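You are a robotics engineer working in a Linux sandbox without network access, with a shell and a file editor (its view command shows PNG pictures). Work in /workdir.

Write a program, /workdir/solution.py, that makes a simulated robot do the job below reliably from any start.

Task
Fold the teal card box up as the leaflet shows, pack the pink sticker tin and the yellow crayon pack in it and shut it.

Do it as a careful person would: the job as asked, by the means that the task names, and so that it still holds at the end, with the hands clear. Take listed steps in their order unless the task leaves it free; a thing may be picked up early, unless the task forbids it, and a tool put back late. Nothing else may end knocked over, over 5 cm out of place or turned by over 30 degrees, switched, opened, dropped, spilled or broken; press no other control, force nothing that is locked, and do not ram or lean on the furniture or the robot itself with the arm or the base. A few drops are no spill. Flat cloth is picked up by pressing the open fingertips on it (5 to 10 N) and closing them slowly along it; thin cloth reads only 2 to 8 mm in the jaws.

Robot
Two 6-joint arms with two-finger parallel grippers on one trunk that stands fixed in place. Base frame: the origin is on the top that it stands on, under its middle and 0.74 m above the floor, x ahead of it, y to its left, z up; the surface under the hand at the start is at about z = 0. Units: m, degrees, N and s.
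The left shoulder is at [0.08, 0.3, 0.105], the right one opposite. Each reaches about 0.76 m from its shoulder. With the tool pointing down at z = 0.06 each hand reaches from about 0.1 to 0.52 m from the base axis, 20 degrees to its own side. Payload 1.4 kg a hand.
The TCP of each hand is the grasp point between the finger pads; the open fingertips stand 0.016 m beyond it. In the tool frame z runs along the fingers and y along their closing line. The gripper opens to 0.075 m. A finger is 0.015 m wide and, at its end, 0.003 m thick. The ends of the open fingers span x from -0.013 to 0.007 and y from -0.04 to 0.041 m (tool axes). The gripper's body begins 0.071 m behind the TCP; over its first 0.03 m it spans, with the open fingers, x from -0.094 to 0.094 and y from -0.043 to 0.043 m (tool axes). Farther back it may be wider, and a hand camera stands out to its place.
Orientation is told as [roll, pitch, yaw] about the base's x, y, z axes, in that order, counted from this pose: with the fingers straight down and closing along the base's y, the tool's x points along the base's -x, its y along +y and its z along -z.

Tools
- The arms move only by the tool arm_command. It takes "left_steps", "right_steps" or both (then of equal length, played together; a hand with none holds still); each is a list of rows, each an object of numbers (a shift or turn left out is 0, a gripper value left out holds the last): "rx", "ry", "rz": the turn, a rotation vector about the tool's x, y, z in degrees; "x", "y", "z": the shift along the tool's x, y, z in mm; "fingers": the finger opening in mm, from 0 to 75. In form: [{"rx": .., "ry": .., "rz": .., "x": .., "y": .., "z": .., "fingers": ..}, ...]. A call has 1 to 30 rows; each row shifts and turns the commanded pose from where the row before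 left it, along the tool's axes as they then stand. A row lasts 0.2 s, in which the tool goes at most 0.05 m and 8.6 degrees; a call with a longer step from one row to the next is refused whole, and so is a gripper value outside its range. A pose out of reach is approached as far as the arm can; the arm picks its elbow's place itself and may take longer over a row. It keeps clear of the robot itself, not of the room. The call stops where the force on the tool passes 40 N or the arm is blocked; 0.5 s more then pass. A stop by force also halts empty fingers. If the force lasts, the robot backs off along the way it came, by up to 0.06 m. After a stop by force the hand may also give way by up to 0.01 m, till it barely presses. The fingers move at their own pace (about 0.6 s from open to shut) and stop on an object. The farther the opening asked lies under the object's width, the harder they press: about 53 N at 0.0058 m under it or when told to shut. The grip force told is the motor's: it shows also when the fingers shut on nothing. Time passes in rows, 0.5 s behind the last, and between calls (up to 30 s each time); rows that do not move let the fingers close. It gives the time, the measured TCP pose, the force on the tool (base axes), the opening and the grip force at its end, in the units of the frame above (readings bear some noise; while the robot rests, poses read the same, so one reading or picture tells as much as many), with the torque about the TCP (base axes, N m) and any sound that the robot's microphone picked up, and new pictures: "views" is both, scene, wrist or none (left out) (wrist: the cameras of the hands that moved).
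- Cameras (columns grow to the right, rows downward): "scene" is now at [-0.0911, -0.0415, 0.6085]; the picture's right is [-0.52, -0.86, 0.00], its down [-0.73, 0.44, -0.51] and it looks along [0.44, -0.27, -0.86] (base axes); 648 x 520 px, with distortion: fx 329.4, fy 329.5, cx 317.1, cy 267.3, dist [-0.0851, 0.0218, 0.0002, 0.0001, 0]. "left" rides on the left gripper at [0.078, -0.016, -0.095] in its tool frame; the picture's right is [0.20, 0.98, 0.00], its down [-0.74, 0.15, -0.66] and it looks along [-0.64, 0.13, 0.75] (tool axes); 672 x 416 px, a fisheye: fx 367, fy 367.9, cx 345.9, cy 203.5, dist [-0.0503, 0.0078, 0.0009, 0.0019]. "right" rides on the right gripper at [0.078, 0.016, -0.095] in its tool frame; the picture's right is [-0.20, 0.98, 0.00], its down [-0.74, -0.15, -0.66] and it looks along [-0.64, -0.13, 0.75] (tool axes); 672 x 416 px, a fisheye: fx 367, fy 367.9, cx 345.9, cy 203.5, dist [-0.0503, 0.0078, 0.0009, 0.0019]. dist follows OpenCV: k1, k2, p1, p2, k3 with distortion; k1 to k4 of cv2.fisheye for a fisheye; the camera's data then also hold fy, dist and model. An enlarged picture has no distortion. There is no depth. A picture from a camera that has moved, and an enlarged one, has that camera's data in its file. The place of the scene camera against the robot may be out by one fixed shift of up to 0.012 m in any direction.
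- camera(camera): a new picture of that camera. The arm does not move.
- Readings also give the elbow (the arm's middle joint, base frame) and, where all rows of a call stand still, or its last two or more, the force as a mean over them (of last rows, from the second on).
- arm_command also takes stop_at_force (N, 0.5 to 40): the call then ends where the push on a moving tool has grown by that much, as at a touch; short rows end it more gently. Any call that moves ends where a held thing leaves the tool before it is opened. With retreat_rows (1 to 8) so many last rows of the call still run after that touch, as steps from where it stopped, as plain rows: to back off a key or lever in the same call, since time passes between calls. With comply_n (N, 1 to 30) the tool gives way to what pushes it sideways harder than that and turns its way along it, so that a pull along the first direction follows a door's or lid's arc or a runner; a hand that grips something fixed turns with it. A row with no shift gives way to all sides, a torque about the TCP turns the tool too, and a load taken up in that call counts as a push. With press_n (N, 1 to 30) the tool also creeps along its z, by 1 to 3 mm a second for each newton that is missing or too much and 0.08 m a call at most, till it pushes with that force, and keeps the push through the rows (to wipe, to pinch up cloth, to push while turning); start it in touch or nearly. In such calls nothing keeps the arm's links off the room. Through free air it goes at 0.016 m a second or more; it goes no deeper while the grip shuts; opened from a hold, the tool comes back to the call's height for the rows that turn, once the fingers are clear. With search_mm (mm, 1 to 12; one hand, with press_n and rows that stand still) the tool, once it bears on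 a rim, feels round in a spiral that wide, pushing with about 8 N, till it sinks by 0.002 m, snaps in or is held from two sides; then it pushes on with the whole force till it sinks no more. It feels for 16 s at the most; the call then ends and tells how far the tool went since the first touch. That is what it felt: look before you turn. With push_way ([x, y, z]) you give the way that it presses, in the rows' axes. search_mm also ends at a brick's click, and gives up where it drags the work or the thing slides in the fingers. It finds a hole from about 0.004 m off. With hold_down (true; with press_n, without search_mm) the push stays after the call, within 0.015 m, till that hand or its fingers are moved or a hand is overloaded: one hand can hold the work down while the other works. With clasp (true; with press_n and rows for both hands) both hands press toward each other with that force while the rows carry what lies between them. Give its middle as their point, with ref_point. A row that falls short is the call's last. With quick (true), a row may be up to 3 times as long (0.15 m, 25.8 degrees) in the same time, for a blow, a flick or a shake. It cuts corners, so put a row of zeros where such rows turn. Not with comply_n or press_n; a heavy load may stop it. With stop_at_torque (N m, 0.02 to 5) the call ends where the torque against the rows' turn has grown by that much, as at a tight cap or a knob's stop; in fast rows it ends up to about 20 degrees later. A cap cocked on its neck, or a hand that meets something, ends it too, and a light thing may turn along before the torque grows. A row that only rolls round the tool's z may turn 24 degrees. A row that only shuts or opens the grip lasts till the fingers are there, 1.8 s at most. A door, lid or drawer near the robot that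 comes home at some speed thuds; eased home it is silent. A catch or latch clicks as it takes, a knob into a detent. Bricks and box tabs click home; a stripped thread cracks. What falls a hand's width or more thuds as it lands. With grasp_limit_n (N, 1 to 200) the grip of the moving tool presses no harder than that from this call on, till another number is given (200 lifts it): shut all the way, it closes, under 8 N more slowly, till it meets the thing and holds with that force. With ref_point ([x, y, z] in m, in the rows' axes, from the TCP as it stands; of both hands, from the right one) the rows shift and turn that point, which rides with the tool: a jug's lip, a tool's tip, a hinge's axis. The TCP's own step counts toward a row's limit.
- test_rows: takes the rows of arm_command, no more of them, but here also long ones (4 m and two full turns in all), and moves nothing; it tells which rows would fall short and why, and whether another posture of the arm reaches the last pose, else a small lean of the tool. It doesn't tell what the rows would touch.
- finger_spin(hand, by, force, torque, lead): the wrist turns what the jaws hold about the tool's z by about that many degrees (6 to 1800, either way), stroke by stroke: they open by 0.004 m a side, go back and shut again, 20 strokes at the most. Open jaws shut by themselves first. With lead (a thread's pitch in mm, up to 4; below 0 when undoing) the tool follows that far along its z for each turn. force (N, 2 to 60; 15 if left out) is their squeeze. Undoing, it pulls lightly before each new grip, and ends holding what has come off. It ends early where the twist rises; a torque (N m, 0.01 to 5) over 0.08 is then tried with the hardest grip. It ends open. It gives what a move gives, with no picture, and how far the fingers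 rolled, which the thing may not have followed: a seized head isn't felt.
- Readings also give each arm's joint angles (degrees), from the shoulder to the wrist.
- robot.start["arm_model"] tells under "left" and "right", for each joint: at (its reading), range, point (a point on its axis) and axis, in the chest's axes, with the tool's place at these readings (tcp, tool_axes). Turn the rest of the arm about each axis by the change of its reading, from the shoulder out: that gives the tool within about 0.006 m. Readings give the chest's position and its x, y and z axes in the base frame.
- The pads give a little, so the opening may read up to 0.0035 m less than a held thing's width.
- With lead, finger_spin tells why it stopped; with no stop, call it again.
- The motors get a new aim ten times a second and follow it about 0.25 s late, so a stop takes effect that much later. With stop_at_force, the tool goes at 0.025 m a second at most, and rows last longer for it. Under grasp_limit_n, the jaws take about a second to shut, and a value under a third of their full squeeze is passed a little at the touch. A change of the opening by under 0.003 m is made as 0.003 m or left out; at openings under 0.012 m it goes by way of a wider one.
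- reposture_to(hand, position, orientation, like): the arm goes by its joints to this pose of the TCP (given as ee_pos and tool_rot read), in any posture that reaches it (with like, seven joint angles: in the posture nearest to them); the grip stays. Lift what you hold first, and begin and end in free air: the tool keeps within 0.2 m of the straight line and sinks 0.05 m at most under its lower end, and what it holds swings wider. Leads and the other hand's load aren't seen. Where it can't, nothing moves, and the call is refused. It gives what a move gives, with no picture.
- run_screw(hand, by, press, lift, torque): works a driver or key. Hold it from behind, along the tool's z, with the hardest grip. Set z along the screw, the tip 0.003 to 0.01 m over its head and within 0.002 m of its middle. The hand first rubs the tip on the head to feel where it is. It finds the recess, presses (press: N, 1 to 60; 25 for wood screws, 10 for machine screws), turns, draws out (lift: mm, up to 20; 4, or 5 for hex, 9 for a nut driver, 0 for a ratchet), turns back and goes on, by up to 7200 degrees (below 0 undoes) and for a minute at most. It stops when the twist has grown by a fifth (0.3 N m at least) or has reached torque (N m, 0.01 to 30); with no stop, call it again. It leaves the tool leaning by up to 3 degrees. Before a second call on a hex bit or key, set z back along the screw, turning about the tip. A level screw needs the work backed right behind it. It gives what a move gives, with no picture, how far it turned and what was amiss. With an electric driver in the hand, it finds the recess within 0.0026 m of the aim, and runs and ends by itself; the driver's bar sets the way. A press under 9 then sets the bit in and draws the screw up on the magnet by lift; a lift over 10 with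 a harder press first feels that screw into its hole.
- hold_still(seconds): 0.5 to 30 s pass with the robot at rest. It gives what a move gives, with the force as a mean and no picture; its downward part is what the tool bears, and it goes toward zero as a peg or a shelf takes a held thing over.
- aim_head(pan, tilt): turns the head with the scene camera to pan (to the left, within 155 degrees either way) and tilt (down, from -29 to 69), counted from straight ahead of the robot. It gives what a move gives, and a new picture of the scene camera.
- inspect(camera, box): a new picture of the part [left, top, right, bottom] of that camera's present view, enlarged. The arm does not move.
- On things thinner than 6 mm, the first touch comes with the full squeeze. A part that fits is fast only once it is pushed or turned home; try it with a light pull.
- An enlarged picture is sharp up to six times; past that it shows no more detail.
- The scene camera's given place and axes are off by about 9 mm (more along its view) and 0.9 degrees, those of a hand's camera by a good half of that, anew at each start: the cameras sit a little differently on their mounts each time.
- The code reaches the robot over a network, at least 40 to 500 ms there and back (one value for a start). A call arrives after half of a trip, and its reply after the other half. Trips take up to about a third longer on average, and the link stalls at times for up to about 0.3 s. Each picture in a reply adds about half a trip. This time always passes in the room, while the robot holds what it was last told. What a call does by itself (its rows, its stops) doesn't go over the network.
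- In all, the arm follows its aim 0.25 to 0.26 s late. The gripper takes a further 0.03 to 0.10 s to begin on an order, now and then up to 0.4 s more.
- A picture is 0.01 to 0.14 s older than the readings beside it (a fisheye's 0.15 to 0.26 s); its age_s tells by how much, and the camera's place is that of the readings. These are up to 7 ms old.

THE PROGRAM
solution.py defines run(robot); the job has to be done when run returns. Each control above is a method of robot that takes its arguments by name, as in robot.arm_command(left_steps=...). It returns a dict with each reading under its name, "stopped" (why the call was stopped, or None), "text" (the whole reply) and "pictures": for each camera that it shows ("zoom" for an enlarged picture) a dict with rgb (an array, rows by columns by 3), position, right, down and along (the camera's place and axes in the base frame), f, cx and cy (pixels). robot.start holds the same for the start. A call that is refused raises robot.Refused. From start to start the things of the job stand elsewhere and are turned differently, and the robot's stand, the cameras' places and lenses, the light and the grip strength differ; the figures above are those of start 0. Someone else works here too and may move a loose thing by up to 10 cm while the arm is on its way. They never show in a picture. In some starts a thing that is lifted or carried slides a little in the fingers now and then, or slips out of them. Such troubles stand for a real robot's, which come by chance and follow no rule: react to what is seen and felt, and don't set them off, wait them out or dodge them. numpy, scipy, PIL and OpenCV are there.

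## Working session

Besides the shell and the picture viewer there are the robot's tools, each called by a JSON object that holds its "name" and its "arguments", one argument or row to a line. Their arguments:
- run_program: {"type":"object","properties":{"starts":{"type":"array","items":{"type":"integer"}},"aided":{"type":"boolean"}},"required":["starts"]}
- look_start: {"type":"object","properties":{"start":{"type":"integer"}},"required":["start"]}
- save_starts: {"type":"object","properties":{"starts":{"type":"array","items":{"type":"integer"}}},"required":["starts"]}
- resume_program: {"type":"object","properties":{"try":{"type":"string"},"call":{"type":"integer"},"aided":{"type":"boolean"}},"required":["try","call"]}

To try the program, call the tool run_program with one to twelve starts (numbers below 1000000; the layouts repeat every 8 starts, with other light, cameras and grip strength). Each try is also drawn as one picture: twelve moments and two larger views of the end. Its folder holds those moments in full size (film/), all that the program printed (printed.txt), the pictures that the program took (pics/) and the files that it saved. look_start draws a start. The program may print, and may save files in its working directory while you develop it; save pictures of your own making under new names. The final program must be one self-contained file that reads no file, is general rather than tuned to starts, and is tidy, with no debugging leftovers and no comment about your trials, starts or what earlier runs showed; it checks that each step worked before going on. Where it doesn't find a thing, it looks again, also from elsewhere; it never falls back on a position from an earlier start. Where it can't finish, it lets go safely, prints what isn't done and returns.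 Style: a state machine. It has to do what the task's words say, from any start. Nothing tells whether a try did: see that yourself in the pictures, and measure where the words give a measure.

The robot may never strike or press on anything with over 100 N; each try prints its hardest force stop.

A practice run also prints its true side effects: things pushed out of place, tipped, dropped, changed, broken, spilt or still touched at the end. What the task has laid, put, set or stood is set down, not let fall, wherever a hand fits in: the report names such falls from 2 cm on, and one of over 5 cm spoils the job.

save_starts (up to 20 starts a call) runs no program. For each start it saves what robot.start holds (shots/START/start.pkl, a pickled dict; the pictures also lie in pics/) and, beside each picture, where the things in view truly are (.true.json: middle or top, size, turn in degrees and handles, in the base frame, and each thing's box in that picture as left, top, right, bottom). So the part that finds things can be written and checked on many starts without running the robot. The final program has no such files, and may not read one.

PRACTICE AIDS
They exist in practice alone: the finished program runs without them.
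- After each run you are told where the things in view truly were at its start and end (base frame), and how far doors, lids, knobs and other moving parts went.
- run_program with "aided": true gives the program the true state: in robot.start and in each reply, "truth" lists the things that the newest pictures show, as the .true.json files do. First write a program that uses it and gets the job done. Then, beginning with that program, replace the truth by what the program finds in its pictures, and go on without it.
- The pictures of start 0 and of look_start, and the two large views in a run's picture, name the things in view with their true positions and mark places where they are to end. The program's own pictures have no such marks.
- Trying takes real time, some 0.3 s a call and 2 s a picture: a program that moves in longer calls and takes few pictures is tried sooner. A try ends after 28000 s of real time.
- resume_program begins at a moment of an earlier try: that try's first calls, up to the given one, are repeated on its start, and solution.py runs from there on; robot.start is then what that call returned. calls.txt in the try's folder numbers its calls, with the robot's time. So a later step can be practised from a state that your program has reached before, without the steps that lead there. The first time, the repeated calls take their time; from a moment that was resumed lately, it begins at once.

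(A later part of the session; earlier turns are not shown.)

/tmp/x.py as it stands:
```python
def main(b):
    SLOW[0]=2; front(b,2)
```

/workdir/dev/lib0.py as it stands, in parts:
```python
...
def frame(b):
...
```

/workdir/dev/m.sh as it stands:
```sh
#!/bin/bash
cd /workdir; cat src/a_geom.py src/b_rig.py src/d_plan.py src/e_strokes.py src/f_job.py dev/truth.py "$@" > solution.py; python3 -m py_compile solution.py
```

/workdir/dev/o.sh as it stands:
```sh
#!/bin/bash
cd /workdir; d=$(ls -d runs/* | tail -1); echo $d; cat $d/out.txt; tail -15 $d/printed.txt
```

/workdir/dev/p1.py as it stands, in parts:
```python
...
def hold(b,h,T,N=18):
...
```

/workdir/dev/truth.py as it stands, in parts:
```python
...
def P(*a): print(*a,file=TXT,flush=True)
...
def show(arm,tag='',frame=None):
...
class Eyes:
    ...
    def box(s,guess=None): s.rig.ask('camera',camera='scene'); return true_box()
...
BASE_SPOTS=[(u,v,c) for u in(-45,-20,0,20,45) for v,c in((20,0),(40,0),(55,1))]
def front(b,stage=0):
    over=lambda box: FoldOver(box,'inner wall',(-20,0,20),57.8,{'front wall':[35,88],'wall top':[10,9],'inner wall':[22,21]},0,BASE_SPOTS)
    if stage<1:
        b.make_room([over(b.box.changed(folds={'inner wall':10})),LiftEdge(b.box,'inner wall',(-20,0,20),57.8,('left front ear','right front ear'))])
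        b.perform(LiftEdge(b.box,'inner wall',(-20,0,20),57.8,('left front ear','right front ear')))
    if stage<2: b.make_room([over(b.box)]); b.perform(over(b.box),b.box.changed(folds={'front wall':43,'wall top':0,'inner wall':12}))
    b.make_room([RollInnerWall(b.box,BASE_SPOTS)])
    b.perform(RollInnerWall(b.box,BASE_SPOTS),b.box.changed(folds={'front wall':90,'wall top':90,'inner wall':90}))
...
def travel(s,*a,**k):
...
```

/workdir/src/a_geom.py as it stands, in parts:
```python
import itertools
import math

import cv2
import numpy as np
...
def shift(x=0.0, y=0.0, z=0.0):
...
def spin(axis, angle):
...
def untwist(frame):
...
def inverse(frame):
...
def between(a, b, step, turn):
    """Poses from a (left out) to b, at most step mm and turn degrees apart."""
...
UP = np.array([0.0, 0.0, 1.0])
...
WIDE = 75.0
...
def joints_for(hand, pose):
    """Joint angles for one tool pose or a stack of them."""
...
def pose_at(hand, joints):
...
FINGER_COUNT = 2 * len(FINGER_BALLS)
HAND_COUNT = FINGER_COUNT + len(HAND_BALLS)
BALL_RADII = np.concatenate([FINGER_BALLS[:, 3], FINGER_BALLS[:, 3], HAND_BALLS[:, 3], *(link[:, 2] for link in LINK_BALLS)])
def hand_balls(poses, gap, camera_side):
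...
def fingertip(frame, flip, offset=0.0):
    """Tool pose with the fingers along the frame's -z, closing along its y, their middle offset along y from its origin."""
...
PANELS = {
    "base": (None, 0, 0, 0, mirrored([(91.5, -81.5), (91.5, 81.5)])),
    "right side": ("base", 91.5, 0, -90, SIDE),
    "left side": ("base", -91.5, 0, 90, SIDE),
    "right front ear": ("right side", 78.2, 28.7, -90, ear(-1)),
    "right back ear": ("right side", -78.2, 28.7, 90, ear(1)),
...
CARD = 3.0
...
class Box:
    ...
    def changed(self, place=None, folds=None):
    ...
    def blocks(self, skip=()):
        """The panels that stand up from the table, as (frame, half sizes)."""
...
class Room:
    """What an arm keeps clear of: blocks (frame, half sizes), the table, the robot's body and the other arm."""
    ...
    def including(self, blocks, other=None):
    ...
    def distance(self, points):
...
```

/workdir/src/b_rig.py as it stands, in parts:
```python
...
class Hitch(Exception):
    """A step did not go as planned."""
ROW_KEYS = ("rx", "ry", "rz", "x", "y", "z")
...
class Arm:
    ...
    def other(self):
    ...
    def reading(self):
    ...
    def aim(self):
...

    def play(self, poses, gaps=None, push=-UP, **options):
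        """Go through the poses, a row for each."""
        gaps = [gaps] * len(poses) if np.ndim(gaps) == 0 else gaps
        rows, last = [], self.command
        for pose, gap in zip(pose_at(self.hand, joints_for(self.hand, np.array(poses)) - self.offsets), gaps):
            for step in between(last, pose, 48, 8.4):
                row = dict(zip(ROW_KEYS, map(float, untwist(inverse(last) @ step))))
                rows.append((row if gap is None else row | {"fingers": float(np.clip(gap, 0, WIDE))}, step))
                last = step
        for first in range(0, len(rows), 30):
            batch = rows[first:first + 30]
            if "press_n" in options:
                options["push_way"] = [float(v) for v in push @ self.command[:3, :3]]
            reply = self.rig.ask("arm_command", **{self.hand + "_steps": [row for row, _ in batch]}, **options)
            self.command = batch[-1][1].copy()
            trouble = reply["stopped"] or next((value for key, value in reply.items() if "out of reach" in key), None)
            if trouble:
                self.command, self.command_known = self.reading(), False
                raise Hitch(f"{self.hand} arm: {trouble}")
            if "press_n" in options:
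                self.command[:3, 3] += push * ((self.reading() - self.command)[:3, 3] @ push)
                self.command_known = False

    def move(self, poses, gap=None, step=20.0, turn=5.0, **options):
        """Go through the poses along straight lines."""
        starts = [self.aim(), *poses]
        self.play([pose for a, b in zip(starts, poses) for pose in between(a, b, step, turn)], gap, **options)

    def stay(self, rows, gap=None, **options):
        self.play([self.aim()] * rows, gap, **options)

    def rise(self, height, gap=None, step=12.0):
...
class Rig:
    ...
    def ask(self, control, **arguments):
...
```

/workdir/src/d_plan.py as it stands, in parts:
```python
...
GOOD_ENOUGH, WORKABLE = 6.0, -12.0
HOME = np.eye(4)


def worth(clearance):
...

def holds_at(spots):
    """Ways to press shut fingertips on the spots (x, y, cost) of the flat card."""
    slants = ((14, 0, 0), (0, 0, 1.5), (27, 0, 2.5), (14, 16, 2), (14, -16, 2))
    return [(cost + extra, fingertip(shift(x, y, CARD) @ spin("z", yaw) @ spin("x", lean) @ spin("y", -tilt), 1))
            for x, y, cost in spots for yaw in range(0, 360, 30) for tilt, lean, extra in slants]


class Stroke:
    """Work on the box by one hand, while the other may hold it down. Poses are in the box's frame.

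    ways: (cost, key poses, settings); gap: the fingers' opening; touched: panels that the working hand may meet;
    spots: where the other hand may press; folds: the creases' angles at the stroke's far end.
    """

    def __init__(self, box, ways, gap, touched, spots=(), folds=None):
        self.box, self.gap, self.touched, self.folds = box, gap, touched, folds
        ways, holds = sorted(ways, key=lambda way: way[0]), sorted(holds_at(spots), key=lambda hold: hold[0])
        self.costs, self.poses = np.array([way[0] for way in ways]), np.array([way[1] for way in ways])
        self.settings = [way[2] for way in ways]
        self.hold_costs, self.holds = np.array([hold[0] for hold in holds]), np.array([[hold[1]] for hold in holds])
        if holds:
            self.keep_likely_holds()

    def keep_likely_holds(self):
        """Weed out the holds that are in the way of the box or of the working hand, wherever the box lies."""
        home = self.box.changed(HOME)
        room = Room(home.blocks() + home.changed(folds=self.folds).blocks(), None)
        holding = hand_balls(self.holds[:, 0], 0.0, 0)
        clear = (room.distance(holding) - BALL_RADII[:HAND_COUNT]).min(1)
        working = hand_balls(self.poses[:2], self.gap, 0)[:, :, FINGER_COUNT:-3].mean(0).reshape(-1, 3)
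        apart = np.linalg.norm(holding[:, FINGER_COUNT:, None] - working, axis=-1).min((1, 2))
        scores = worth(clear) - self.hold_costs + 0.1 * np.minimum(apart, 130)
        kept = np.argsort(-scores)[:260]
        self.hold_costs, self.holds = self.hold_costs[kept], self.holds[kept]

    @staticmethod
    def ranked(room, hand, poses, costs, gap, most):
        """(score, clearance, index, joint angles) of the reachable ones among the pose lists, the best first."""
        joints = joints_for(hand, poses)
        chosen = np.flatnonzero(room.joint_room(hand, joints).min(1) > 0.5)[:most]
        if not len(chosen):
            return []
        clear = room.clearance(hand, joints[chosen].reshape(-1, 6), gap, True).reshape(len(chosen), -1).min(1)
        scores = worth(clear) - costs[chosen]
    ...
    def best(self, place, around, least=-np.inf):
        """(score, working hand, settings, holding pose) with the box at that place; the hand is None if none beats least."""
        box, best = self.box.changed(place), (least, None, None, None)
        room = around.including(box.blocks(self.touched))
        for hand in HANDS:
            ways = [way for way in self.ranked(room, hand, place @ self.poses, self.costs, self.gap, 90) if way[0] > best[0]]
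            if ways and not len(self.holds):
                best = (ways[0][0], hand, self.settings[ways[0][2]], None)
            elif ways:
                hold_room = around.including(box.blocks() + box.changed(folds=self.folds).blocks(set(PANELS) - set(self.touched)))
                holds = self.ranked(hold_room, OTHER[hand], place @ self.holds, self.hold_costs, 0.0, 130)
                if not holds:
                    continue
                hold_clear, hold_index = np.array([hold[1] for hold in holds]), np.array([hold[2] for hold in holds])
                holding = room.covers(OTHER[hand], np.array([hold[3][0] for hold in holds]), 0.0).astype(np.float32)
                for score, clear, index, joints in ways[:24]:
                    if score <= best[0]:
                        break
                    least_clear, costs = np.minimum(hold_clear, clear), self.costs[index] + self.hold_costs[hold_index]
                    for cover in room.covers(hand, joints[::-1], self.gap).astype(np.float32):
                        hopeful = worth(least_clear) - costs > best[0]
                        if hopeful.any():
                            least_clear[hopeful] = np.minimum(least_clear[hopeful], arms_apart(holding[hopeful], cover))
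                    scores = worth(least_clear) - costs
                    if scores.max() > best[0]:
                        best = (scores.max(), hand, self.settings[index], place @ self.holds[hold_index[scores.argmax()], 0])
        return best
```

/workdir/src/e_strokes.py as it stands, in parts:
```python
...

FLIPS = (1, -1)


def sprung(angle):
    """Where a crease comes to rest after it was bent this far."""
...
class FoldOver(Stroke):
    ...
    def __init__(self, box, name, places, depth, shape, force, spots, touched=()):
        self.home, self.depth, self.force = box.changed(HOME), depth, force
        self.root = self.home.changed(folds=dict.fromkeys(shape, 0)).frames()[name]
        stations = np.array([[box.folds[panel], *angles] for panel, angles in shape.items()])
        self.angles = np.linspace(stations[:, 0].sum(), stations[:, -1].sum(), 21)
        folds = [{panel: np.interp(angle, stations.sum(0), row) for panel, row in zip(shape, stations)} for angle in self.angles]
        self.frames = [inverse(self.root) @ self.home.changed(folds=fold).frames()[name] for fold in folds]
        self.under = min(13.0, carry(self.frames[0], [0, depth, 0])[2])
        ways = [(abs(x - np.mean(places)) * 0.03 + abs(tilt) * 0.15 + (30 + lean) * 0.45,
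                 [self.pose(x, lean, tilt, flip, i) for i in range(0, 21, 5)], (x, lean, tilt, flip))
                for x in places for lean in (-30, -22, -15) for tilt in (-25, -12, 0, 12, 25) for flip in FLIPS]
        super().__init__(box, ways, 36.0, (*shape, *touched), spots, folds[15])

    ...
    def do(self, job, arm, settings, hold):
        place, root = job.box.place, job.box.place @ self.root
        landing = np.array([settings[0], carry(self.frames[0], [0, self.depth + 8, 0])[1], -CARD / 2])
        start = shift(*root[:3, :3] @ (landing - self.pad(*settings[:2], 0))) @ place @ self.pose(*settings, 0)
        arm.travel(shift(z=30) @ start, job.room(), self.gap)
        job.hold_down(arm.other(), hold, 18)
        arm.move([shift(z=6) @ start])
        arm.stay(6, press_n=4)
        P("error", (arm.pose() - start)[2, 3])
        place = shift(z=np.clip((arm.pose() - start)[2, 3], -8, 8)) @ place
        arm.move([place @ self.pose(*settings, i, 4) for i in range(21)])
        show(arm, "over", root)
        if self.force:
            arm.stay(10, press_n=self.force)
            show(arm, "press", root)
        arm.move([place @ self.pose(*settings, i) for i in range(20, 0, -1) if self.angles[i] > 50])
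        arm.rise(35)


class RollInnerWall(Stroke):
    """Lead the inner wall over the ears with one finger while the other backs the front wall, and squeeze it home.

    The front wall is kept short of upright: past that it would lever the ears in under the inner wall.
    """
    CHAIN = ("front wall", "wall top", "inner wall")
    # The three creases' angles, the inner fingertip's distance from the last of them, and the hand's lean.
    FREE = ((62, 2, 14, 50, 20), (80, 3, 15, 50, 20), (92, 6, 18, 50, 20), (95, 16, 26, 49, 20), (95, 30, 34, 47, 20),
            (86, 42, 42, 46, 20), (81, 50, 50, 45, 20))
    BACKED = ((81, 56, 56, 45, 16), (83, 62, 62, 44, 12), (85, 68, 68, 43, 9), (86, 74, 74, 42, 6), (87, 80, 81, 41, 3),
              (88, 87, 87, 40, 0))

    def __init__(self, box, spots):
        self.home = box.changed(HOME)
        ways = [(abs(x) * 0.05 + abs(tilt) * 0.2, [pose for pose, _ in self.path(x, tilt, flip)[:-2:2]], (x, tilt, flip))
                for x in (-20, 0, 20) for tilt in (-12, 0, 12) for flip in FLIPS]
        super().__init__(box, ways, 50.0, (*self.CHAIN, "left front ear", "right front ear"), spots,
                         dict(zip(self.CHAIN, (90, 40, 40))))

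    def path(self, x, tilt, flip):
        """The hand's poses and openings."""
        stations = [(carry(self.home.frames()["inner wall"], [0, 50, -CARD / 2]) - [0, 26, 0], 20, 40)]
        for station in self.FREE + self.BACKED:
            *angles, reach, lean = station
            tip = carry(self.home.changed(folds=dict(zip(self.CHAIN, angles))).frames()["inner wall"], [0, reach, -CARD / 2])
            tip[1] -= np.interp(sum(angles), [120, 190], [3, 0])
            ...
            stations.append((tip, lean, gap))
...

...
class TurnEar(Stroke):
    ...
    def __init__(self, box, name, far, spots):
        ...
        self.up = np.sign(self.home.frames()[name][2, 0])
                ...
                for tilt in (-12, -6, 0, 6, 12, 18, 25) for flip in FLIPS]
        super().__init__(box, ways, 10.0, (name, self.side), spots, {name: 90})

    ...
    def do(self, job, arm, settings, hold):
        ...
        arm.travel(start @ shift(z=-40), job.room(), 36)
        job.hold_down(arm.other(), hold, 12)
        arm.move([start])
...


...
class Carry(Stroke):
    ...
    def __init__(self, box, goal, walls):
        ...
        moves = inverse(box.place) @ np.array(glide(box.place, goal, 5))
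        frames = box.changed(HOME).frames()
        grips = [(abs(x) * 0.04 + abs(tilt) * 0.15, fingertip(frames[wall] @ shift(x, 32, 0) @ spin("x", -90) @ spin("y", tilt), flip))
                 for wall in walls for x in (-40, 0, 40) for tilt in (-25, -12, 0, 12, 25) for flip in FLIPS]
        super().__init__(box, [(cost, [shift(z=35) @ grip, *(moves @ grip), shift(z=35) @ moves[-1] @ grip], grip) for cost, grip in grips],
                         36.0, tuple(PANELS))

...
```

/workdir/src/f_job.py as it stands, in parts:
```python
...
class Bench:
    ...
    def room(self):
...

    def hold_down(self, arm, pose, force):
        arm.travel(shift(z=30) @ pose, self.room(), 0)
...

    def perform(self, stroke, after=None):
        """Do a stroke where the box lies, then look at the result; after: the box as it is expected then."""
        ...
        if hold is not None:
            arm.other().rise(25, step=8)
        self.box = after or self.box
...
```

```bash
cd /workdir; python3 - <<'E'
s=open('src/d_plan.py').read()
a=s.index('def holds_at'); b=s.index('    @staticmethod')
s=s[:a]+'''def holds_at(spots):
    """Ways to press shut fingertips on the spots (x, y, cost) of the flat card."""
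    slants = ((14, 0, 0), (0, 0, 1.5), (27, 0, 2.5), (14, 16, 2), (14, -16, 2))
    return [(cost + extra, fingertip(shift(x, y, CARD) @ spin("z", yaw) @ spin("x", lean) @ spin("y", -tilt), 1))
            for x, y, cost in spots for yaw in range(0, 360, 30) for tilt, lean, extra in slants]


def grips_on(box, walls, places=(-40, 0, 40)):
    """Ways to take one of these standing walls between the pads, from above."""
    frames = box.changed(HOME).frames()
    return [(abs(x) * 0.04 + abs(tilt) * 0.15, fingertip(frames[wall] @ shift(x, 32, 0) @ spin("x", -90) @ spin("y", tilt), flip))
            for wall in walls for x in places for tilt in (-25, -12, 0, 12, 25) for flip in FLIPS]


class Press:
    """Hold the box with shut fingertips pressed on its flat parts."""
    gap, touched = 0.0, ()

    def __init__(self, spots, force=18):
        self.options, self.force = holds_at(spots), force

    def take(self, job, arm, pose):
        arm.travel(shift(z=30) @ pose, job.room(), 0)
        arm.move([shift(z=5) @ pose])
        arm.stay(7, press_n=self.force, hold_down=True)
        show(arm, "hold")

    def leave(self, arm):
        arm.rise(25, step=8)


class Clamp:
    """Hold the box by a side wall, upright, so that the front wall comes to a stop against it."""
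    gap, touched = 30.0, ("right side", "left side")

    def __init__(self, box):
        self.options = grips_on(box.changed(folds=dict.fromkeys(self.touched, 92)), self.touched, (-45, -20, 0, 20, 45))

    def take(self, job, arm, pose):
        arm.travel(pose @ shift(z=-45), job.room(), 40)
        arm.move([shift(z=2) @ pose])
        arm.stay(3, 0, grasp_limit_n=200)
        if arm.gap() > 8:
            raise Hitch("the side is not between the pads")
        arm.stay(5, press_n=12, hold_down=True)
        show(arm, "hold")

    def leave(self, arm):
        arm.stay(2, self.gap)
        arm.move([arm.aim() @ shift(z=-45)])


class Stroke:
    """Work on the box by one hand, while the other may hold it. Poses are in the box's frame.

    ways: (cost, key poses, settings); gap: the fingers' opening; touched: panels that the working hand may meet;
    hold: how the other hand holds the box; folds: the creases' angles at the stroke's far end.
    """

    def __init__(self, box, ways, gap, touched, hold=None, folds=None):
        self.box, self.gap, self.touched, self.hold, self.folds = box, gap, touched, hold, folds
        ways = sorted(ways, key=lambda way: way[0])
        self.costs, self.poses = np.array([way[0] for way in ways]), np.array([way[1] for way in ways])
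        self.settings = [way[2] for way in ways]
        if hold:
            self.keep_likely_holds()

    def in_holders_way(self, box):
        return box.blocks(self.hold.touched) + box.changed(folds=self.folds).blocks(set(PANELS) - set(self.touched))

    def keep_likely_holds(self):
        """Weed out the holds that are in the way of the box or of the working hand, wherever the box lies."""
        costs, poses = map(np.array, zip(*self.hold.options))
        holding = hand_balls(poses, self.hold.gap, 0)
        clear = (Room(self.in_holders_way(self.box.changed(HOME)), None).distance(holding) - BALL_RADII[:HAND_COUNT]).min(1)
        working = hand_balls(self.poses[:2], self.gap, 0)[:, :, FINGER_COUNT:-3].mean(0).reshape(-1, 3)
        apart = np.linalg.norm(holding[:, FINGER_COUNT:, None] - working, axis=-1).min((1, 2))
        kept = np.argsort(costs - worth(clear) - 0.1 * np.minimum(apart, 130))[:260]
        self.hold_costs, self.holds = costs[kept], poses[kept, None]

'''+s[b:]
s=s.replace("if ways and not len(self.holds):","if ways and not self.hold:")
s=s.replace('''                hold_room = around.including(box.blocks() + box.changed(folds=self.folds).blocks(set(PANELS) - set(self.touched)))
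''','''                hold_room = around.including(self.in_holders_way(box))
''')
s=s.replace("self.hold_costs, 0.0, 130)","self.hold_costs, self.hold.gap, 130)").replace("for hold in holds]), 0.0).astype","for hold in holds]), self.hold.gap).astype")
s=s.replace("HOME = np.eye(4)\n","HOME = np.eye(4)\nFLIPS = (1, -1)\n")
open('src/d_plan.py','w').write(s)

s=open('src/e_strokes.py').read()
s=s.replace("FLIPS = (1, -1)\n\n\n","")
s=s.replace("(*shape, *touched), spots, folds[15])","(*shape, *touched), Press(spots), folds[15])")
s=s.replace("job.hold_down(arm.other(), hold, 18)","self.hold.take(job, arm.other(), hold)").replace("job.hold_down(arm.other(), hold, 12)","self.hold.take(job, arm.other(), hold)")
s=s.replace("(name, self.side), spots, {name: 90})","(name, self.side), Press(spots, 12), {name: 90})")
s=s.replace('''    def __init__(self, box, spots):
        self.home = box.changed(HOME)
        ways = [(abs(x) * 0.05''','''    def __init__(self, box):
        self.home = box.changed(HOME)
        ways = [(abs(x) * 0.05''').replace('"right front ear"), spots,','"right front ear"), Clamp(box),')
a=s.index('    FREE = ((62'); b=s.index('    def __init__(self, box):\n        self.home = box.changed(HOME)\n        ways = [(abs(x) * 0.05')
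s=s[:a]+'''    FREE = ((62, 2, 14, 50, 20), (80, 3, 15, 50, 20), (91, 6, 18, 50, 20), (91, 16, 26, 49, 20), (91, 30, 34, 47, 20),
            (91, 42, 42, 46, 20), (90, 50, 50, 45, 20))
    BACKED = ((89, 56, 56, 45, 16), (89, 62, 62, 44, 12), (89, 68, 68, 43, 9), (89, 74, 74, 42, 6), (89, 80, 81, 41, 3),
              (89, 87, 87, 40, 0))

'''+s[b:]
a=s.index('        frames = box.changed(HOME).frames()\n        grips = '); b=s.index('        super().__init__(box, [(cost, [shift(z=35) @ grip')
s=s[:a]+s[b:]
s=s.replace("shift(z=35) @ moves[-1] @ grip], grip) for cost, grip in grips],\n                         36.0","shift(z=35) @ moves[-1] @ grip], grip)\n                               for cost, grip in grips_on(box, walls)], 36.0")
open('src/e_strokes.py','w').write(s)

s=open('src/f_job.py').read()
a=s.index('    def hold_down'); b=s.index('    def perform')
s=s[:a]+s[b:]
s=s.replace("arm.other().rise(25, step=8)","stroke.hold.leave(arm.other())")
open('src/f_job.py','w').write(s)
s=open('dev/truth.py').read()
s=s.replace("RollInnerWall(b.box,BASE_SPOTS)","RollInnerWall(b.box)")
open('dev/truth.py','w').write(s)
E
dev/m.sh /tmp/x.py
```

```text
(no output)
```

{"name": "resume_program", "arguments": {
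  "try": "031_start6",
  "call": 292,
  "aided": true
}}

```text
start 6: the program ran to its end; ended at 645 s after 30 calls; force stops 0; side effects: mail box roll is still touched; mail box inner is still touched; mail box right side is still touched; mail box left front ear is still touched; picture: runs/034_start6/film.png
truly, at the start (base frame, m): teal card box middle [0.214, -0.122, 0.002], turned 1.0 degrees; pink sticker tin middle [0.169, -0.439, 0.009], turned 30.0 degrees; teal card box inside top [0.214, -0.12, 0.003], turned 1.0 degrees; yellow crayon pack middle [0.328, -0.404, 0.008], turned 32.0 degrees; teal card box right lid wing middle [0.321, 0.099, 0.002], turned to 0.0 degrees (shut 90.0, open 0.0); teal card box lid flap middle [0.211, 0.196, 0.002], turned to 0.0 degrees (shut 90.0, open 0.0); teal card box lid middle [0.212, 0.095, 0.002], turned to 0.0 degrees (shut 90.0, open 0.0); teal card box right back ear middle [0.334, -0.013, 0.002], turned to 0.0 degrees (shut 90.0, open 0.0); card box leaflet middle [0.515, -0.027, 0.133], turned -98.0 degrees; teal card box left lid wing middle [0.102, 0.097, 0.002], turned to 0.0 degrees (shut 90.0, open 0.0); teal card box back wall middle [0.213, -0.011, 0.002], turned to -0.0 degrees (shut 90.0, open 0.0); teal card box inner wall middle [0.216, -0.297, 0.002], turned to -0.0 degrees (shut 90.0, open 0.0); teal card box wall top middle [0.216, -0.265, 0.002], turned to -0.0 degrees (shut 90.0, open 0.0); teal card box left front ear middle [0.095, -0.231, 0.002], turned to -0.0 degrees (shut 90.0, open 0.0); teal card box right side middle [0.335, -0.12, 0.002], turned to -0.0 degrees (shut 90.0, open 0.0); teal card box front wall middle [0.215, -0.232, 0.002], turned to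 -0.0 degrees (shut 90.0, open 0.0)
truly, at the end (base frame, m): teal card box middle [0.291, 0.083, 0.002], turned -9.0 degrees; pink sticker tin middle [0.169, -0.439, 0.009], turned 30.0 degrees; teal card box inside top [0.291, 0.085, 0.003], turned -9.0 degrees; yellow crayon pack middle [0.328, -0.404, 0.008], turned 32.0 degrees; teal card box right side middle [0.38, 0.069, 0.031], turned to 92.0 degrees (shut 90.0, open 0.0); teal card box inner wall middle [0.27, -0.042, 0.075], turned to 28.5 degrees (shut 90.0, open 0.0); teal card box front wall middle [0.274, -0.019, 0.021], turned to 41.4 degrees (shut 90.0, open 0.0); teal card box left front ear middle [0.207, 0.008, 0.036], turned to 72.8 degrees (shut 90.0, open 0.0); teal card box right back ear middle [0.364, 0.153, 0.03], turned to 84.0 degrees (shut 90.0, open 0.0); teal card box right front ear middle [0.338, -0.005, 0.03], turned to 88.3 degrees (shut 90.0, open 0.0); teal card box left side middle [0.194, 0.099, 0.03], turned to 77.5 degrees (shut 90.0, open 0.0); teal card box back wall middle [0.308, 0.192, 0.002], turned to 0.0 degrees (shut 90.0, open 0.0); card box leaflet middle [0.515, -0.027, 0.133], turned -98.0 degrees; teal card box left back ear middle [0.235, 0.175, 0.036], turned to 81.6 degrees (shut 90.0, open 0.0); teal card box right lid wing middle [0.434, 0.282, 0.002], turned to 0.3 degrees (shut 90.0, open 0.0); teal card box lid middle [0.325, 0.296, 0.002], turned to -0.0 degrees (shut 90.0, open 0.0)
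truly, parts that move: teal card box right lid wing turns from 90 (shut) to 0 (open) degrees: 0 at the start, 0 to 0.3 on the way, 0.3 at the end; teal card box lid flap turns from 90 (shut) to 0 (open) degrees: 0 at the start, 0 to 0 on the way, 0 at the end; teal card box lid turns from 90 (shut) to 0 (open) degrees: 0 at the start, -0.1 to 0 on the way, -0 at the end; teal card box right back ear turns from 90 (shut) to 0 (open) degrees: 0 at the start, 0 to 84 on the way, 84 at the end; teal card box left lid wing turns from 90 (shut) to 0 (open) degrees: 0 at the start, 0 to 0.2 on the way, 0.2 at the end; teal card box back wall turns from 90 (shut) to 0 (open) degrees: -0 at the start, -0 to 0.1 on the way, 0 at the end; teal card box inner wall turns from 90 (shut) to 0 (open) degrees: -0 at the start, -0 to 31.7 on the way, 28.5 at the end; teal card box wall top turns from 90 (shut) to 0 (open) degrees: -0 at the start, -0 to 23.6 on the way, 23.6 at the end
```

```bash
cd /workdir; dev/o.sh | cut -c1-190 | grep -v '^  *[~^]*$' | head -60
```

```text
runs/034_start6
SET l tip [-80.5 317.4 239.1] lag [0. 0. 0.] F [ 0.3  0.2 -0.8] gap 0.0 box 282 80 -7 0 lbe=82 rbe=84 ls=82 iw=12 rs=78 fw=48
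-- RollInnerWall 15.5 right (-20, -12, -1) [90.4 20.  33.5] call 1
  .0 l tip [90.  20.9 50.9] lag [0.2 0.9 1.1] F [-0.5  0.3  1.1] gap 40.1 box 282 80 -7 0 rfe=82 lfe=82
  .2 l tip [89.5 20.7 37.6] lag [-0.9  0.7  2.1] F [-0.1 -0.3  1.6] gap 40.1 box 282 80 -7 0 rfe=82 lfe=82
  .0 l tip [82.1 21.6 37.6] lag [-3.   0.7  2.1] F [-0.1  1.1  1.6] gap 2.0 box 287 80 -8 0 rs=91 fw=45 rfe=88 lfe=82
  .2 l tip [82.2 21.6 37.6] lag [-2.9  0.7  2.1] F [ 1.1 -0.   2.7] gap 2.0 box 287 80 -8 0 rs=91 fw=45 rfe=88 lfe=82
hold l tip [81.9 21.5 36.3] lag [-3.2  0.6  0.1] F [-1.5  0.4  9.9] gap 2.0 box 287 80 -8 0 rs=91 fw=45 rfe=88 lfe=82
  .0 r tip [ -21.7 -185.3   88.7] lag [ 0.1 -0.5 -0.2] F [-0.5 -0.8  0.9] gap 51.7 box 287 80 -8 0 rs=91 fw=45 rfe=88 lfe=82
  .2 r tip [ -22.  -173.7   91.8] lag [-0.1  0.   0.1] F [ 0.4 -1.3 -1.1] gap 63.6 box 287 80 -8 0 rs=91 fw=45 rfe=88 lfe=82
  .4 r tip [ -23.  -162.5   94.7] lag [-0.9  0.2  0.2] F [ 0.1 -1.  -1.4] gap 75.1 box 287 80 -8 0 rs=91 fw=45 rfe=88 lfe=82
  .6 r tip [ -22.6 -153.2   97.1] lag [-0.3 -0.9  0.3] F [ 0.2 -1.2 -0.2] gap 75.1 box 287 80 -8 0 rs=91 fw=45 rfe=88 lfe=82
  .8 r tip [ -23.7 -142.3   98.7] lag [-1.2 -0.5 -0.3] F [ 0.8 -1.5 -1.3] gap 75.1 box 287 80 -8 0 rs=91 fw=45 rfe=88 lfe=82
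  .10 r tip [ -22.5 -131.   101.3] lag [0.2 0.3 0.2] F [-0.  -1.2 -1.1] gap 75.1 box 287 80 -8 0 rs=91 fw=45 rfe=88 lfe=82
  .12 r tip [ -22.7 -120.7  101.3] lag [ 0.1 -0.  -0.3] F [ 0.1 -1.6 -0.3] gap 75.1 box 287 80 -8 0 rs=91 fw=45 rfe=88 lfe=82
  .14 r tip [ -22.1 -112.1   99.9] lag [ 0.9 -2.2 -0.6] F [-1.1 -2.1 -0.9] gap 75.1 box 287 80 -8 0 rs=91 rfe=88 lfe=82
  .16 r tip [ -22.9 -101.7   98. ] lag [ 0.4 -2.7 -1.4] F [-0.7 -1.6 -0.9] gap 75.1 box 287 80 -8 0 rs=91 fw=53 rfe=88 lfe=82
  .18 r tip [-22.9 -92.9  92.8] lag [ 0.5 -3.3 -0.3] F [-0.4 -2.6 -1.4] gap 75.1 box 287 80 -8 0 rs=91 fw=56 rfe=88 lfe=82
  .20 r tip [-22.1 -86.2  84.7] lag [ 1.4 -4.5 -1.2] F [0.4 0.8 0.8] gap 75.1 box 287 80 -8 0 rs=91 fw=58 rfe=88 lfe=82
  .22 r tip [-23.  -80.9  76.9] lag [ 0.7 -5.1 -0.9] F [ 0.6 -0.3  0.3] gap 75.1 box 287 80 -8 0 rs=91 fw=60 rfe=89 lfe=83
  .24 r tip [-22.8 -76.6  68.2] lag [ 0.9 -5.8 -0. ] F [-0.3 -1.2  0.5] gap 75.1 box 287 80 -8 0 rs=91 fw=62 rfe=89 lfe=83
  .26 r tip [-22.5 -73.9  58.3] lag [ 1.3 -7.   1.1] F [-1.1 -5.2  6.6] gap 75.1 box 287 80 -8 0 rs=91 fw=61 rfe=89 lfe=83
  .28 r tip [-24.  -86.   46.9] lag [  0.8 -18.2  -1.9] F [-0.3 -6.7 11. ] gap 75.1 box 288 80 -8 0 iw=23 wt=9 rs=91 rfe=88 lfe=82
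  .30 r tip [-24.3 -95.1  38.7] lag [  1.  -28.3  -4.4] F [-1.3 -9.7 11.7] gap 63.6 box 290 82 -9 0 iw=28 wt=12 rs=92 fw=41 rfe=88 lfe=82
  .32 r tip [ -25.7 -102.    34.7] lag [  0.6 -37.   -3.7] F [  2.3 -11.9  11.9] gap 49.0 box 291 83 -9 0 iw=32 wt=14 rs=92 fw=41 rfe=88 lfe=82
Traceback (most recent call last):
  File "solution.py", line 955, in run
    try: main(begin(robot))
  File "solution.py", line 992, in main
    SLOW[0]=2; front(b,2)
  File "solution.py", line 976, in front
    b.perform(RollInnerWall(b.box),b.box.changed(folds={'front wall':90,'wall top':90,'inner wall':90}))
  File "solution.py", line 844, in perform
    stroke.do(self, arm, settings, hold)
  File "solution.py", line 724, in do
    arm.play(poses, gaps)
  File "solution.py", line 983, in play
    _play(s,poses[i:i+n],gaps if np.ndim(gaps)==0 else gaps[i:i+n],**k); show(s,'  .%d'%i)
  File "solution.py", line 405, in play
    raise Hitch(f"{self.hand} arm: {trouble}")
<run_path>.Hitch: right arm: stopped in row 2 (right hand): the held thing left the tool; the commanded pose is now the measured one
```

```bash
cd /workdir; python3 - <<'E'
s=open('src/e_strokes.py').read()
s=s.replace("FREE = ((62, 2, 14, 50, 20), (80, 3, 15, 50, 20), (91, 6, 18, 50, 20), (91, 16, 26, 49, 20), (91, 30, 34, 47, 20),","FREE = ((58, 2, 14, 32, 20), (76, 3, 15, 41, 20), (91, 6, 18, 46, 20), (91, 16, 26, 46, 20), (91, 30, 34, 46, 20),")
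s=s.replace('[0, 50, -CARD / 2]) - [0, 26, 0], 20, 40)]','[0, 34, -CARD / 2]) - [0, 42, 0], 20, 40)]')
open('src/e_strokes.py','w').write(s)
E
dev/m.sh /tmp/x.py
```

```text
(no output)
```

{"name": "resume_program", "arguments": {
  "try": "031_start6",
  "call": 292,
  "aided": true
}}

```text
start 6: the program ran to its end; ended at 640 s after 29 calls; force stops 0; side effects: mail box front is still touched; mail box inner is still touched; mail box right side is still touched; picture: runs/035_start6/film.png
truly, at the start (base frame, m): teal card box middle [0.214, -0.122, 0.002], turned 1.0 degrees; pink sticker tin middle [0.169, -0.439, 0.009], turned 30.0 degrees; teal card box inside top [0.214, -0.12, 0.003], turned 1.0 degrees; yellow crayon pack middle [0.328, -0.404, 0.008], turned 32.0 degrees; teal card box right lid wing middle [0.321, 0.099, 0.002], turned to 0.0 degrees (shut 90.0, open 0.0); teal card box lid flap middle [0.211, 0.196, 0.002], turned to 0.0 degrees (shut 90.0, open 0.0); teal card box lid middle [0.212, 0.095, 0.002], turned to 0.0 degrees (shut 90.0, open 0.0); teal card box right back ear middle [0.334, -0.013, 0.002], turned to 0.0 degrees (shut 90.0, open 0.0); card box leaflet middle [0.515, -0.027, 0.133], turned -98.0 degrees; teal card box left lid wing middle [0.102, 0.097, 0.002], turned to 0.0 degrees (shut 90.0, open 0.0); teal card box back wall middle [0.213, -0.011, 0.002], turned to -0.0 degrees (shut 90.0, open 0.0); teal card box inner wall middle [0.216, -0.297, 0.002], turned to -0.0 degrees (shut 90.0, open 0.0); teal card box wall top middle [0.216, -0.265, 0.002], turned to -0.0 degrees (shut 90.0, open 0.0); teal card box left front ear middle [0.095, -0.231, 0.002], turned to -0.0 degrees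 (shut 90.0, open 0.0); teal card box right side middle [0.335, -0.12, 0.002], turned to -0.0 degrees (shut 90.0, open 0.0); teal card box front wall middle [0.215, -0.232, 0.002], turned to -0.0 degrees (shut 90.0, open 0.0)
truly, at the end (base frame, m): teal card box middle [0.287, 0.08, 0.002], turned -8.0 degrees; pink sticker tin middle [0.169, -0.439, 0.009], turned 30.0 degrees; teal card box inside top [0.287, 0.082, 0.003], turned -8.0 degrees; yellow crayon pack middle [0.328, -0.404, 0.008], turned 32.0 degrees; teal card box right side middle [0.377, 0.068, 0.031], turned to 91.3 degrees (shut 90.0, open 0.0); teal card box inner wall middle [0.279, 0.029, 0.052], turned to 86.3 degrees (shut 90.0, open 0.0); teal card box wall top middle [0.276, 0.002, 0.063], turned to 31.0 degrees (shut 90.0, open 0.0); teal card box front wall middle [0.276, 0.0, 0.031], turned to 90.4 degrees (shut 90.0, open 0.0); teal card box left front ear middle [0.211, 0.013, 0.034], turned to 92.6 degrees (shut 90.0, open 0.0); teal card box right back ear middle [0.359, 0.153, 0.03], turned to 84.0 degrees (shut 90.0, open 0.0); teal card box left side middle [0.192, 0.093, 0.03], turned to 82.4 degrees (shut 90.0, open 0.0); teal card box back wall middle [0.302, 0.19, 0.002], turned to 0.1 degrees (shut 90.0, open 0.0); teal card box left back ear middle [0.232, 0.171, 0.034], turned to 81.6 degrees (shut 90.0, open 0.0); card box leaflet middle [0.515, -0.027, 0.133], turned -98.0 degrees; teal card box right lid wing middle [0.425, 0.283, 0.002], turned to 0.3 degrees (shut 90.0, open 0.0); teal card box lid middle [0.316, 0.295, 0.002], turned to -0.1 degrees (shut 90.0, open 0.0)
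truly, parts that move: teal card box right lid wing turns from 90 (shut) to 0 (open) degrees: 0 at the start, 0 to 0.3 on the way, 0.3 at the end; teal card box lid flap turns from 90 (shut) to 0 (open) degrees: 0 at the start, 0 to 0 on the way, 0 at the end; teal card box lid turns from 90 (shut) to 0 (open) degrees: 0 at the start, -0.1 to 0 on the way, -0.1 at the end; teal card box right back ear turns from 90 (shut) to 0 (open) degrees: 0 at the start, 0 to 84 on the way, 84 at the end; teal card box left lid wing turns from 90 (shut) to 0 (open) degrees: 0 at the start, 0 to 0.2 on the way, 0.2 at the end; teal card box back wall turns from 90 (shut) to 0 (open) degrees: -0 at the start, -0 to 0.1 on the way, 0.1 at the end; teal card box inner wall turns from 90 (shut) to 0 (open) degrees: -0 at the start, -0 to 86.3 on the way, 86.3 at the end; teal card box wall top turns from 90 (shut) to 0 (open) degrees: -0 at the start, -0 to 42.8 on the way, 31 at the end
```

```bash
cd /workdir; dev/o.sh | cut -c1-190 | grep -v '^  *[~^]*$' | head -60
```

```text
runs/035_start6
SET l tip [-80.5 317.4 239.1] lag [0. 0. 0.] F [ 0.3  0.2 -0.8] gap 0.0 box 282 80 -7 0 lbe=82 rbe=84 ls=82 iw=12 rs=78 fw=48
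-- RollInnerWall 15.5 right (-20, -12, 1) [90.4 20.  33.5] call 1
  .0 l tip [88.5 19.4 52.4] lag [-1.4 -0.6  2.6] F [ 0.8 -0.9  0.6] gap 40.1 box 282 80 -7 0 lfe=82 rfe=82
  .2 l tip [89.  19.1 37.3] lag [-1.4 -0.9  1.8] F [1.  0.7 0.5] gap 40.1 box 282 80 -7 0 lfe=82 rfe=82
  .0 l tip [82.4 19.4 37.4] lag [-3.6 -1.6  1.9] F [0.2 0.1 2. ] gap 2.0 box 286 80 -8 0 rs=91 lfe=82 rfe=88
  .2 l tip [82.6 19.4 37.4] lag [-3.5 -1.7  1.9] F [ 0.3 -0.9  3.2] gap 2.0 box 286 80 -8 0 rs=91 lfe=82 rfe=88
hold l tip [82.4 19.2 35.7] lag [-3.7 -1.8  0. ] F [-2.6  1.1 11.9] gap 2.0 box 286 80 -8 0 rs=91 lfe=82 rfe=88
  .0 r tip [ -21.2 -193.8   71.7] lag [-0.6 -0.9 -0.9] F [-0.3 -1.3 -0.8] gap 49.6 box 286 80 -8 0 rs=91 lfe=82 rfe=88
  .2 r tip [ -21.9 -182.6   72.9] lag [-1.1 -0.9 -0.3] F [-0.2 -1.4 -0.2] gap 59.5 box 286 80 -8 0 rs=91 lfe=82 rfe=88
  .4 r tip [ -21.9 -171.7   74.1] lag [-1.  -1.2  0.3] F [-0.9 -3.2 -0.3] gap 70.0 box 286 80 -8 0 rs=91 fw=56 lfe=82 rfe=89
  .6 r tip [ -21.8 -161.7   77.3] lag [-0.6 -1.8  0.1] F [-1.4 -2.6 -1.2] gap 75.1 box 286 80 -8 0 rs=91 fw=62 lfe=83 rfe=89
  .8 r tip [ -22.  -152.2   82.7] lag [-0.6 -2.5 -0.6] F [-0.7 -2.8 -0.6] gap 74.8 box 286 80 -8 0 rs=91 fw=67 lfe=84 rfe=89
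  .10 r tip [ -22.6 -142.9   87.9] lag [-1.1 -3.4 -1.6] F [-0.9 -3.  -0.9] gap 74.8 box 286 80 -8 0 rs=91 fw=72 lfe=86 rfe=89
  .12 r tip [ -22.4 -132.2   91.5] lag [-0.7 -3.4 -1.7] F [-1.1 -3.3 -1.3] gap 74.8 box 286 80 -8 0 ls=80 rs=91 fw=79 lfe=87 rfe=89
  .14 r tip [ -22.4 -121.3   91.8] lag [-0.5 -3.7 -2.4] F [-1.5 -3.5 -1.8] gap 74.8 box 286 80 -8 0 ls=80 rs=91 fw=84 lfe=88 rfe=89
  .16 r tip [ -22.3 -110.4   92.6] lag [-0.1 -4.1 -2.6] F [ 0.7 -2.2 -0.8] gap 74.8 box 286 80 -8 0 ls=80 wt=3 rs=91 fw=90 lfe=90 rfe=90
  .18 r tip [ -22.9 -100.7   91. ] lag [-0.6 -4.7 -2.1] F [ 0.5 -4.1  0.2] gap 74.8 box 286 80 -8 0 ls=80 iw=20 wt=8 rs=91 fw=90 lfe=91 rfe=90
  .20 r tip [-23.1 -93.1  87. ] lag [-0.6 -6.4 -0.9] F [-2.  -5.6  0.3] gap 74.8 box 286 80 -8 0 ls=80 iw=26 wt=12 rs=91 fw=90 lfe=92 rfe=90
  .22 r tip [-23.  -86.4  80.5] lag [-0.4 -6.3 -0.1] F [ 0.1 -1.8  4.3] gap 74.8 box 286 80 -8 0 ls=80 iw=30 wt=20 rs=91 fw=90 lfe=92 rfe=90
  .24 r tip [-24.6 -79.7  72.5] lag [-0.9 -6.1 -0.7] F [-0.9 -4.7  1.3] gap 74.8 box 287 80 -8 0 ls=80 iw=30 wt=33 rs=91 fw=90 lfe=94 rfe=90
  .26 r tip [-24.6 -75.5  62.7] lag [-0.9 -6.4  0.2] F [ 1.2 -3.6  4.7] gap 74.8 box 287 80 -8 0 iw=34 wt=43 rs=91 fw=90 lfe=96 rfe=91
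  .28 r tip [-24.7 -72.6  54.3] lag [-0.9 -5.3  1.3] F [ 0.1 -2.8  4.2] gap 74.8 box 287 80 -8 0 iw=50 wt=40 rs=91 fw=90 lfe=96 rfe=91
  .30 r tip [-24.3 -68.7  47.4] lag [-0.5 -0.8  2.7] F [-0.5 -3.5  4.8] gap 74.8 box 287 80 -8 0 iw=62 wt=36 rs=91 fw=90 lfe=95 rfe=92
  .32 r tip [-24.6 -58.9  45.4] lag [-0.6  1.   3.8] F [-0.2 -4.5  4.4] gap 51.3 box 287 80 -8 0 iw=72 wt=35 rs=91 fw=90 lfe=94 rfe=90
Traceback (most recent call last):
  File "solution.py", line 955, in run
    try: main(begin(robot))
  File "solution.py", line 992, in main
    SLOW[0]=2; front(b,2)
  File "solution.py", line 976, in front
    b.perform(RollInnerWall(b.box),b.box.changed(folds={'front wall':90,'wall top':90,'inner wall':90}))
  File "solution.py", line 844, in perform
    stroke.do(self, arm, settings, hold)
  File "solution.py", line 724, in do
    arm.play(poses, gaps)
  File "solution.py", line 983, in play
    _play(s,poses[i:i+n],gaps if np.ndim(gaps)==0 else gaps[i:i+n],**k); show(s,'  .%d'%i)
  File "solution.py", line 405, in play
    raise Hitch(f"{self.hand} arm: {trouble}")
<run_path>.Hitch: right arm: stopped in row 2 (right hand): the held thing left the tool; the commanded pose is now the measured one
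```

```bash
cd /workdir; python3 - <<'E'
s=open('src/b_rig.py').read()
a=s.index('    def play('); b=s.index('    def move(')
s=s[:a]+'''    def play(self, poses, gaps=None, push=-UP, **options):
        """Go through the poses, a row for each. Card that slides out from between the fingers is no reason to stop."""
        gaps = [gaps] * len(poses) if np.ndim(gaps) == 0 else gaps
        ahead = list(zip(pose_at(self.hand, joints_for(self.hand, np.array(poses)) - self.offsets), gaps))
        while ahead:
            steps, last = [], self.command
            for pose, gap in ahead:
                steps += [(step, gap) for step in between(last, pose, 48, 8.4)]
                last = pose
            rows = [dict(zip(ROW_KEYS, map(float, untwist(inverse(start) @ step))))
                    | ({} if gap is None else {"fingers": float(np.clip(gap, 0, WIDE))})
                    for start, (step, gap) in zip([self.command] + [step for step, _ in steps], steps[:30])]
            if "press_n" in options:
                options["push_way"] = [float(v) for v in push @ self.command[:3, :3]]
            reply = self.rig.ask("arm_command", **{self.hand + "_steps": rows}, **options)
            trouble = reply["stopped"] or next((value for key, value in reply.items() if "out of reach" in key), None)
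            if trouble:
                self.command, self.command_known = self.reading(), False
                slid = re.search(r"row (\\d+).*left the tool", trouble)
                if not slid:
                    raise Hitch(f"{self.hand} arm: {trouble}")
                P(trouble)
                ahead = steps[int(slid[1]):]
                continue
            self.command, ahead = steps[len(rows) - 1][0].copy(), steps[len(rows):]
            if "press_n" in options:
                self.command[:3, 3] += push * ((self.reading() - self.command)[:3, 3] @ push)
                self.command_known = False

'''+s[b:]
open('src/b_rig.py','w').write(s)
s=open('src/a_geom.py').read()
s=s.replace("import math\n","import math\nimport re\n")
open('src/a_geom.py','w').write(s)
E
dev/m.sh /tmp/x.py
```

```text
(no output)
```

{"name": "resume_program", "arguments": {
  "try": "031_start6",
  "call": 292,
  "aided": true
}}

```text
start 6: the program ran to its end; ended at 665 s after 45 calls; force stops 0; side effects: none; picture: runs/036_start6/film.png
truly, at the start (base frame, m): teal card box middle [0.214, -0.122, 0.002], turned 1.0 degrees; pink sticker tin middle [0.169, -0.439, 0.009], turned 30.0 degrees; teal card box inside top [0.214, -0.12, 0.003], turned 1.0 degrees; yellow crayon pack middle [0.328, -0.404, 0.008], turned 32.0 degrees; teal card box right lid wing middle [0.321, 0.099, 0.002], turned to 0.0 degrees (shut 90.0, open 0.0); teal card box lid flap middle [0.211, 0.196, 0.002], turned to 0.0 degrees (shut 90.0, open 0.0); teal card box lid middle [0.212, 0.095, 0.002], turned to 0.0 degrees (shut 90.0, open 0.0); teal card box right back ear middle [0.334, -0.013, 0.002], turned to 0.0 degrees (shut 90.0, open 0.0); card box leaflet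 middle [0.515, -0.027, 0.133], turned -98.0 degrees; teal card box left lid wing middle [0.102, 0.097, 0.002], turned to 0.0 degrees (shut 90.0, open 0.0); teal card box back wall middle [0.213, -0.011, 0.002], turned to -0.0 degrees (shut 90.0, open 0.0); teal card box inner wall middle [0.216, -0.297, 0.002], turned to -0.0 degrees (shut 90.0, open 0.0); teal card box wall top middle [0.216, -0.265, 0.002], turned to -0.0 degrees (shut 90.0, open 0.0); teal card box left front ear middle [0.095, -0.231, 0.002], turned to -0.0 degrees (shut 90.0, open 0.0); teal card box right side middle [0.335, -0.12, 0.002], turned to -0.0 degrees (shut 90.0, open 0.0); teal card box front wall middle [0.215, -0.232, 0.002], turned to -0.0 degrees (shut 90.0, open 0.0)
truly, at the end (base frame, m): teal card box middle [0.29, 0.081, 0.002], turned -7.0 degrees; pink sticker tin middle [0.169, -0.439, 0.009], turned 30.0 degrees; teal card box inside top [0.29, 0.083, 0.003], turned -7.0 degrees; yellow crayon pack middle [0.328, -0.404, 0.008], turned 32.0 degrees; teal card box left lid wing middle [0.21, 0.313, 0.002], turned to 0.2 degrees (shut 90.0, open 0.0); teal card box lid flap middle [0.331, 0.395, 0.002], turned to 0.0 degrees (shut 90.0, open 0.0); teal card box lid middle [0.318, 0.295, 0.002], turned to 0.0 degrees (shut 90.0, open 0.0); teal card box left back ear middle [0.236, 0.171, 0.033], turned to 81.5 degrees (shut 90.0, open 0.0); teal card box back wall middle [0.304, 0.191, 0.002], turned to -0.0 degrees (shut 90.0, open 0.0); teal card box right lid wing middle [0.427, 0.284, 0.002], turned to 0.5 degrees (shut 90.0, open 0.0); teal card box right back ear middle [0.367, 0.153, 0.035], turned to 84.0 degrees (shut 90.0, open 0.0); teal card box left side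 middle [0.196, 0.093, 0.031], turned to 84.1 degrees (shut 90.0, open 0.0); teal card box right side middle [0.385, 0.068, 0.03], turned to 80.9 degrees (shut 90.0, open 0.0); teal card box inner wall middle [0.277, -0.015, 0.071], turned to 66.1 degrees (shut 90.0, open 0.0); teal card box left front ear middle [0.214, 0.008, 0.033], turned to 82.7 degrees (shut 90.0, open 0.0); teal card box front wall middle [0.277, -0.018, 0.024], turned to 51.6 degrees (shut 90.0, open 0.0)
truly, parts that move: teal card box right lid wing turns from 90 (shut) to 0 (open) degrees: 0 at the start, 0 to 0.5 on the way, 0.5 at the end; teal card box lid flap turns from 90 (shut) to 0 (open) degrees: 0 at the start, 0 to 0 on the way, 0 at the end; teal card box lid turns from 90 (shut) to 0 (open) degrees: 0 at the start, -0.1 to 0 on the way, 0 at the end; teal card box right back ear turns from 90 (shut) to 0 (open) degrees: 0 at the start, 0 to 84 on the way, 84 at the end; teal card box left lid wing turns from 90 (shut) to 0 (open) degrees: 0 at the start, 0 to 0.2 on the way, 0.2 at the end; teal card box back wall turns from 90 (shut) to 0 (open) degrees: -0 at the start, -0 to 0.1 on the way, -0 at the end; teal card box inner wall turns from 90 (shut) to 0 (open) degrees: -0 at the start, -0 to 122.8 on the way, 66.1 at the end; teal card box wall top turns from 90 (shut) to 0 (open) degrees: -0 at the start, -0 to 55.8 on the way, 25.2 at the end
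```

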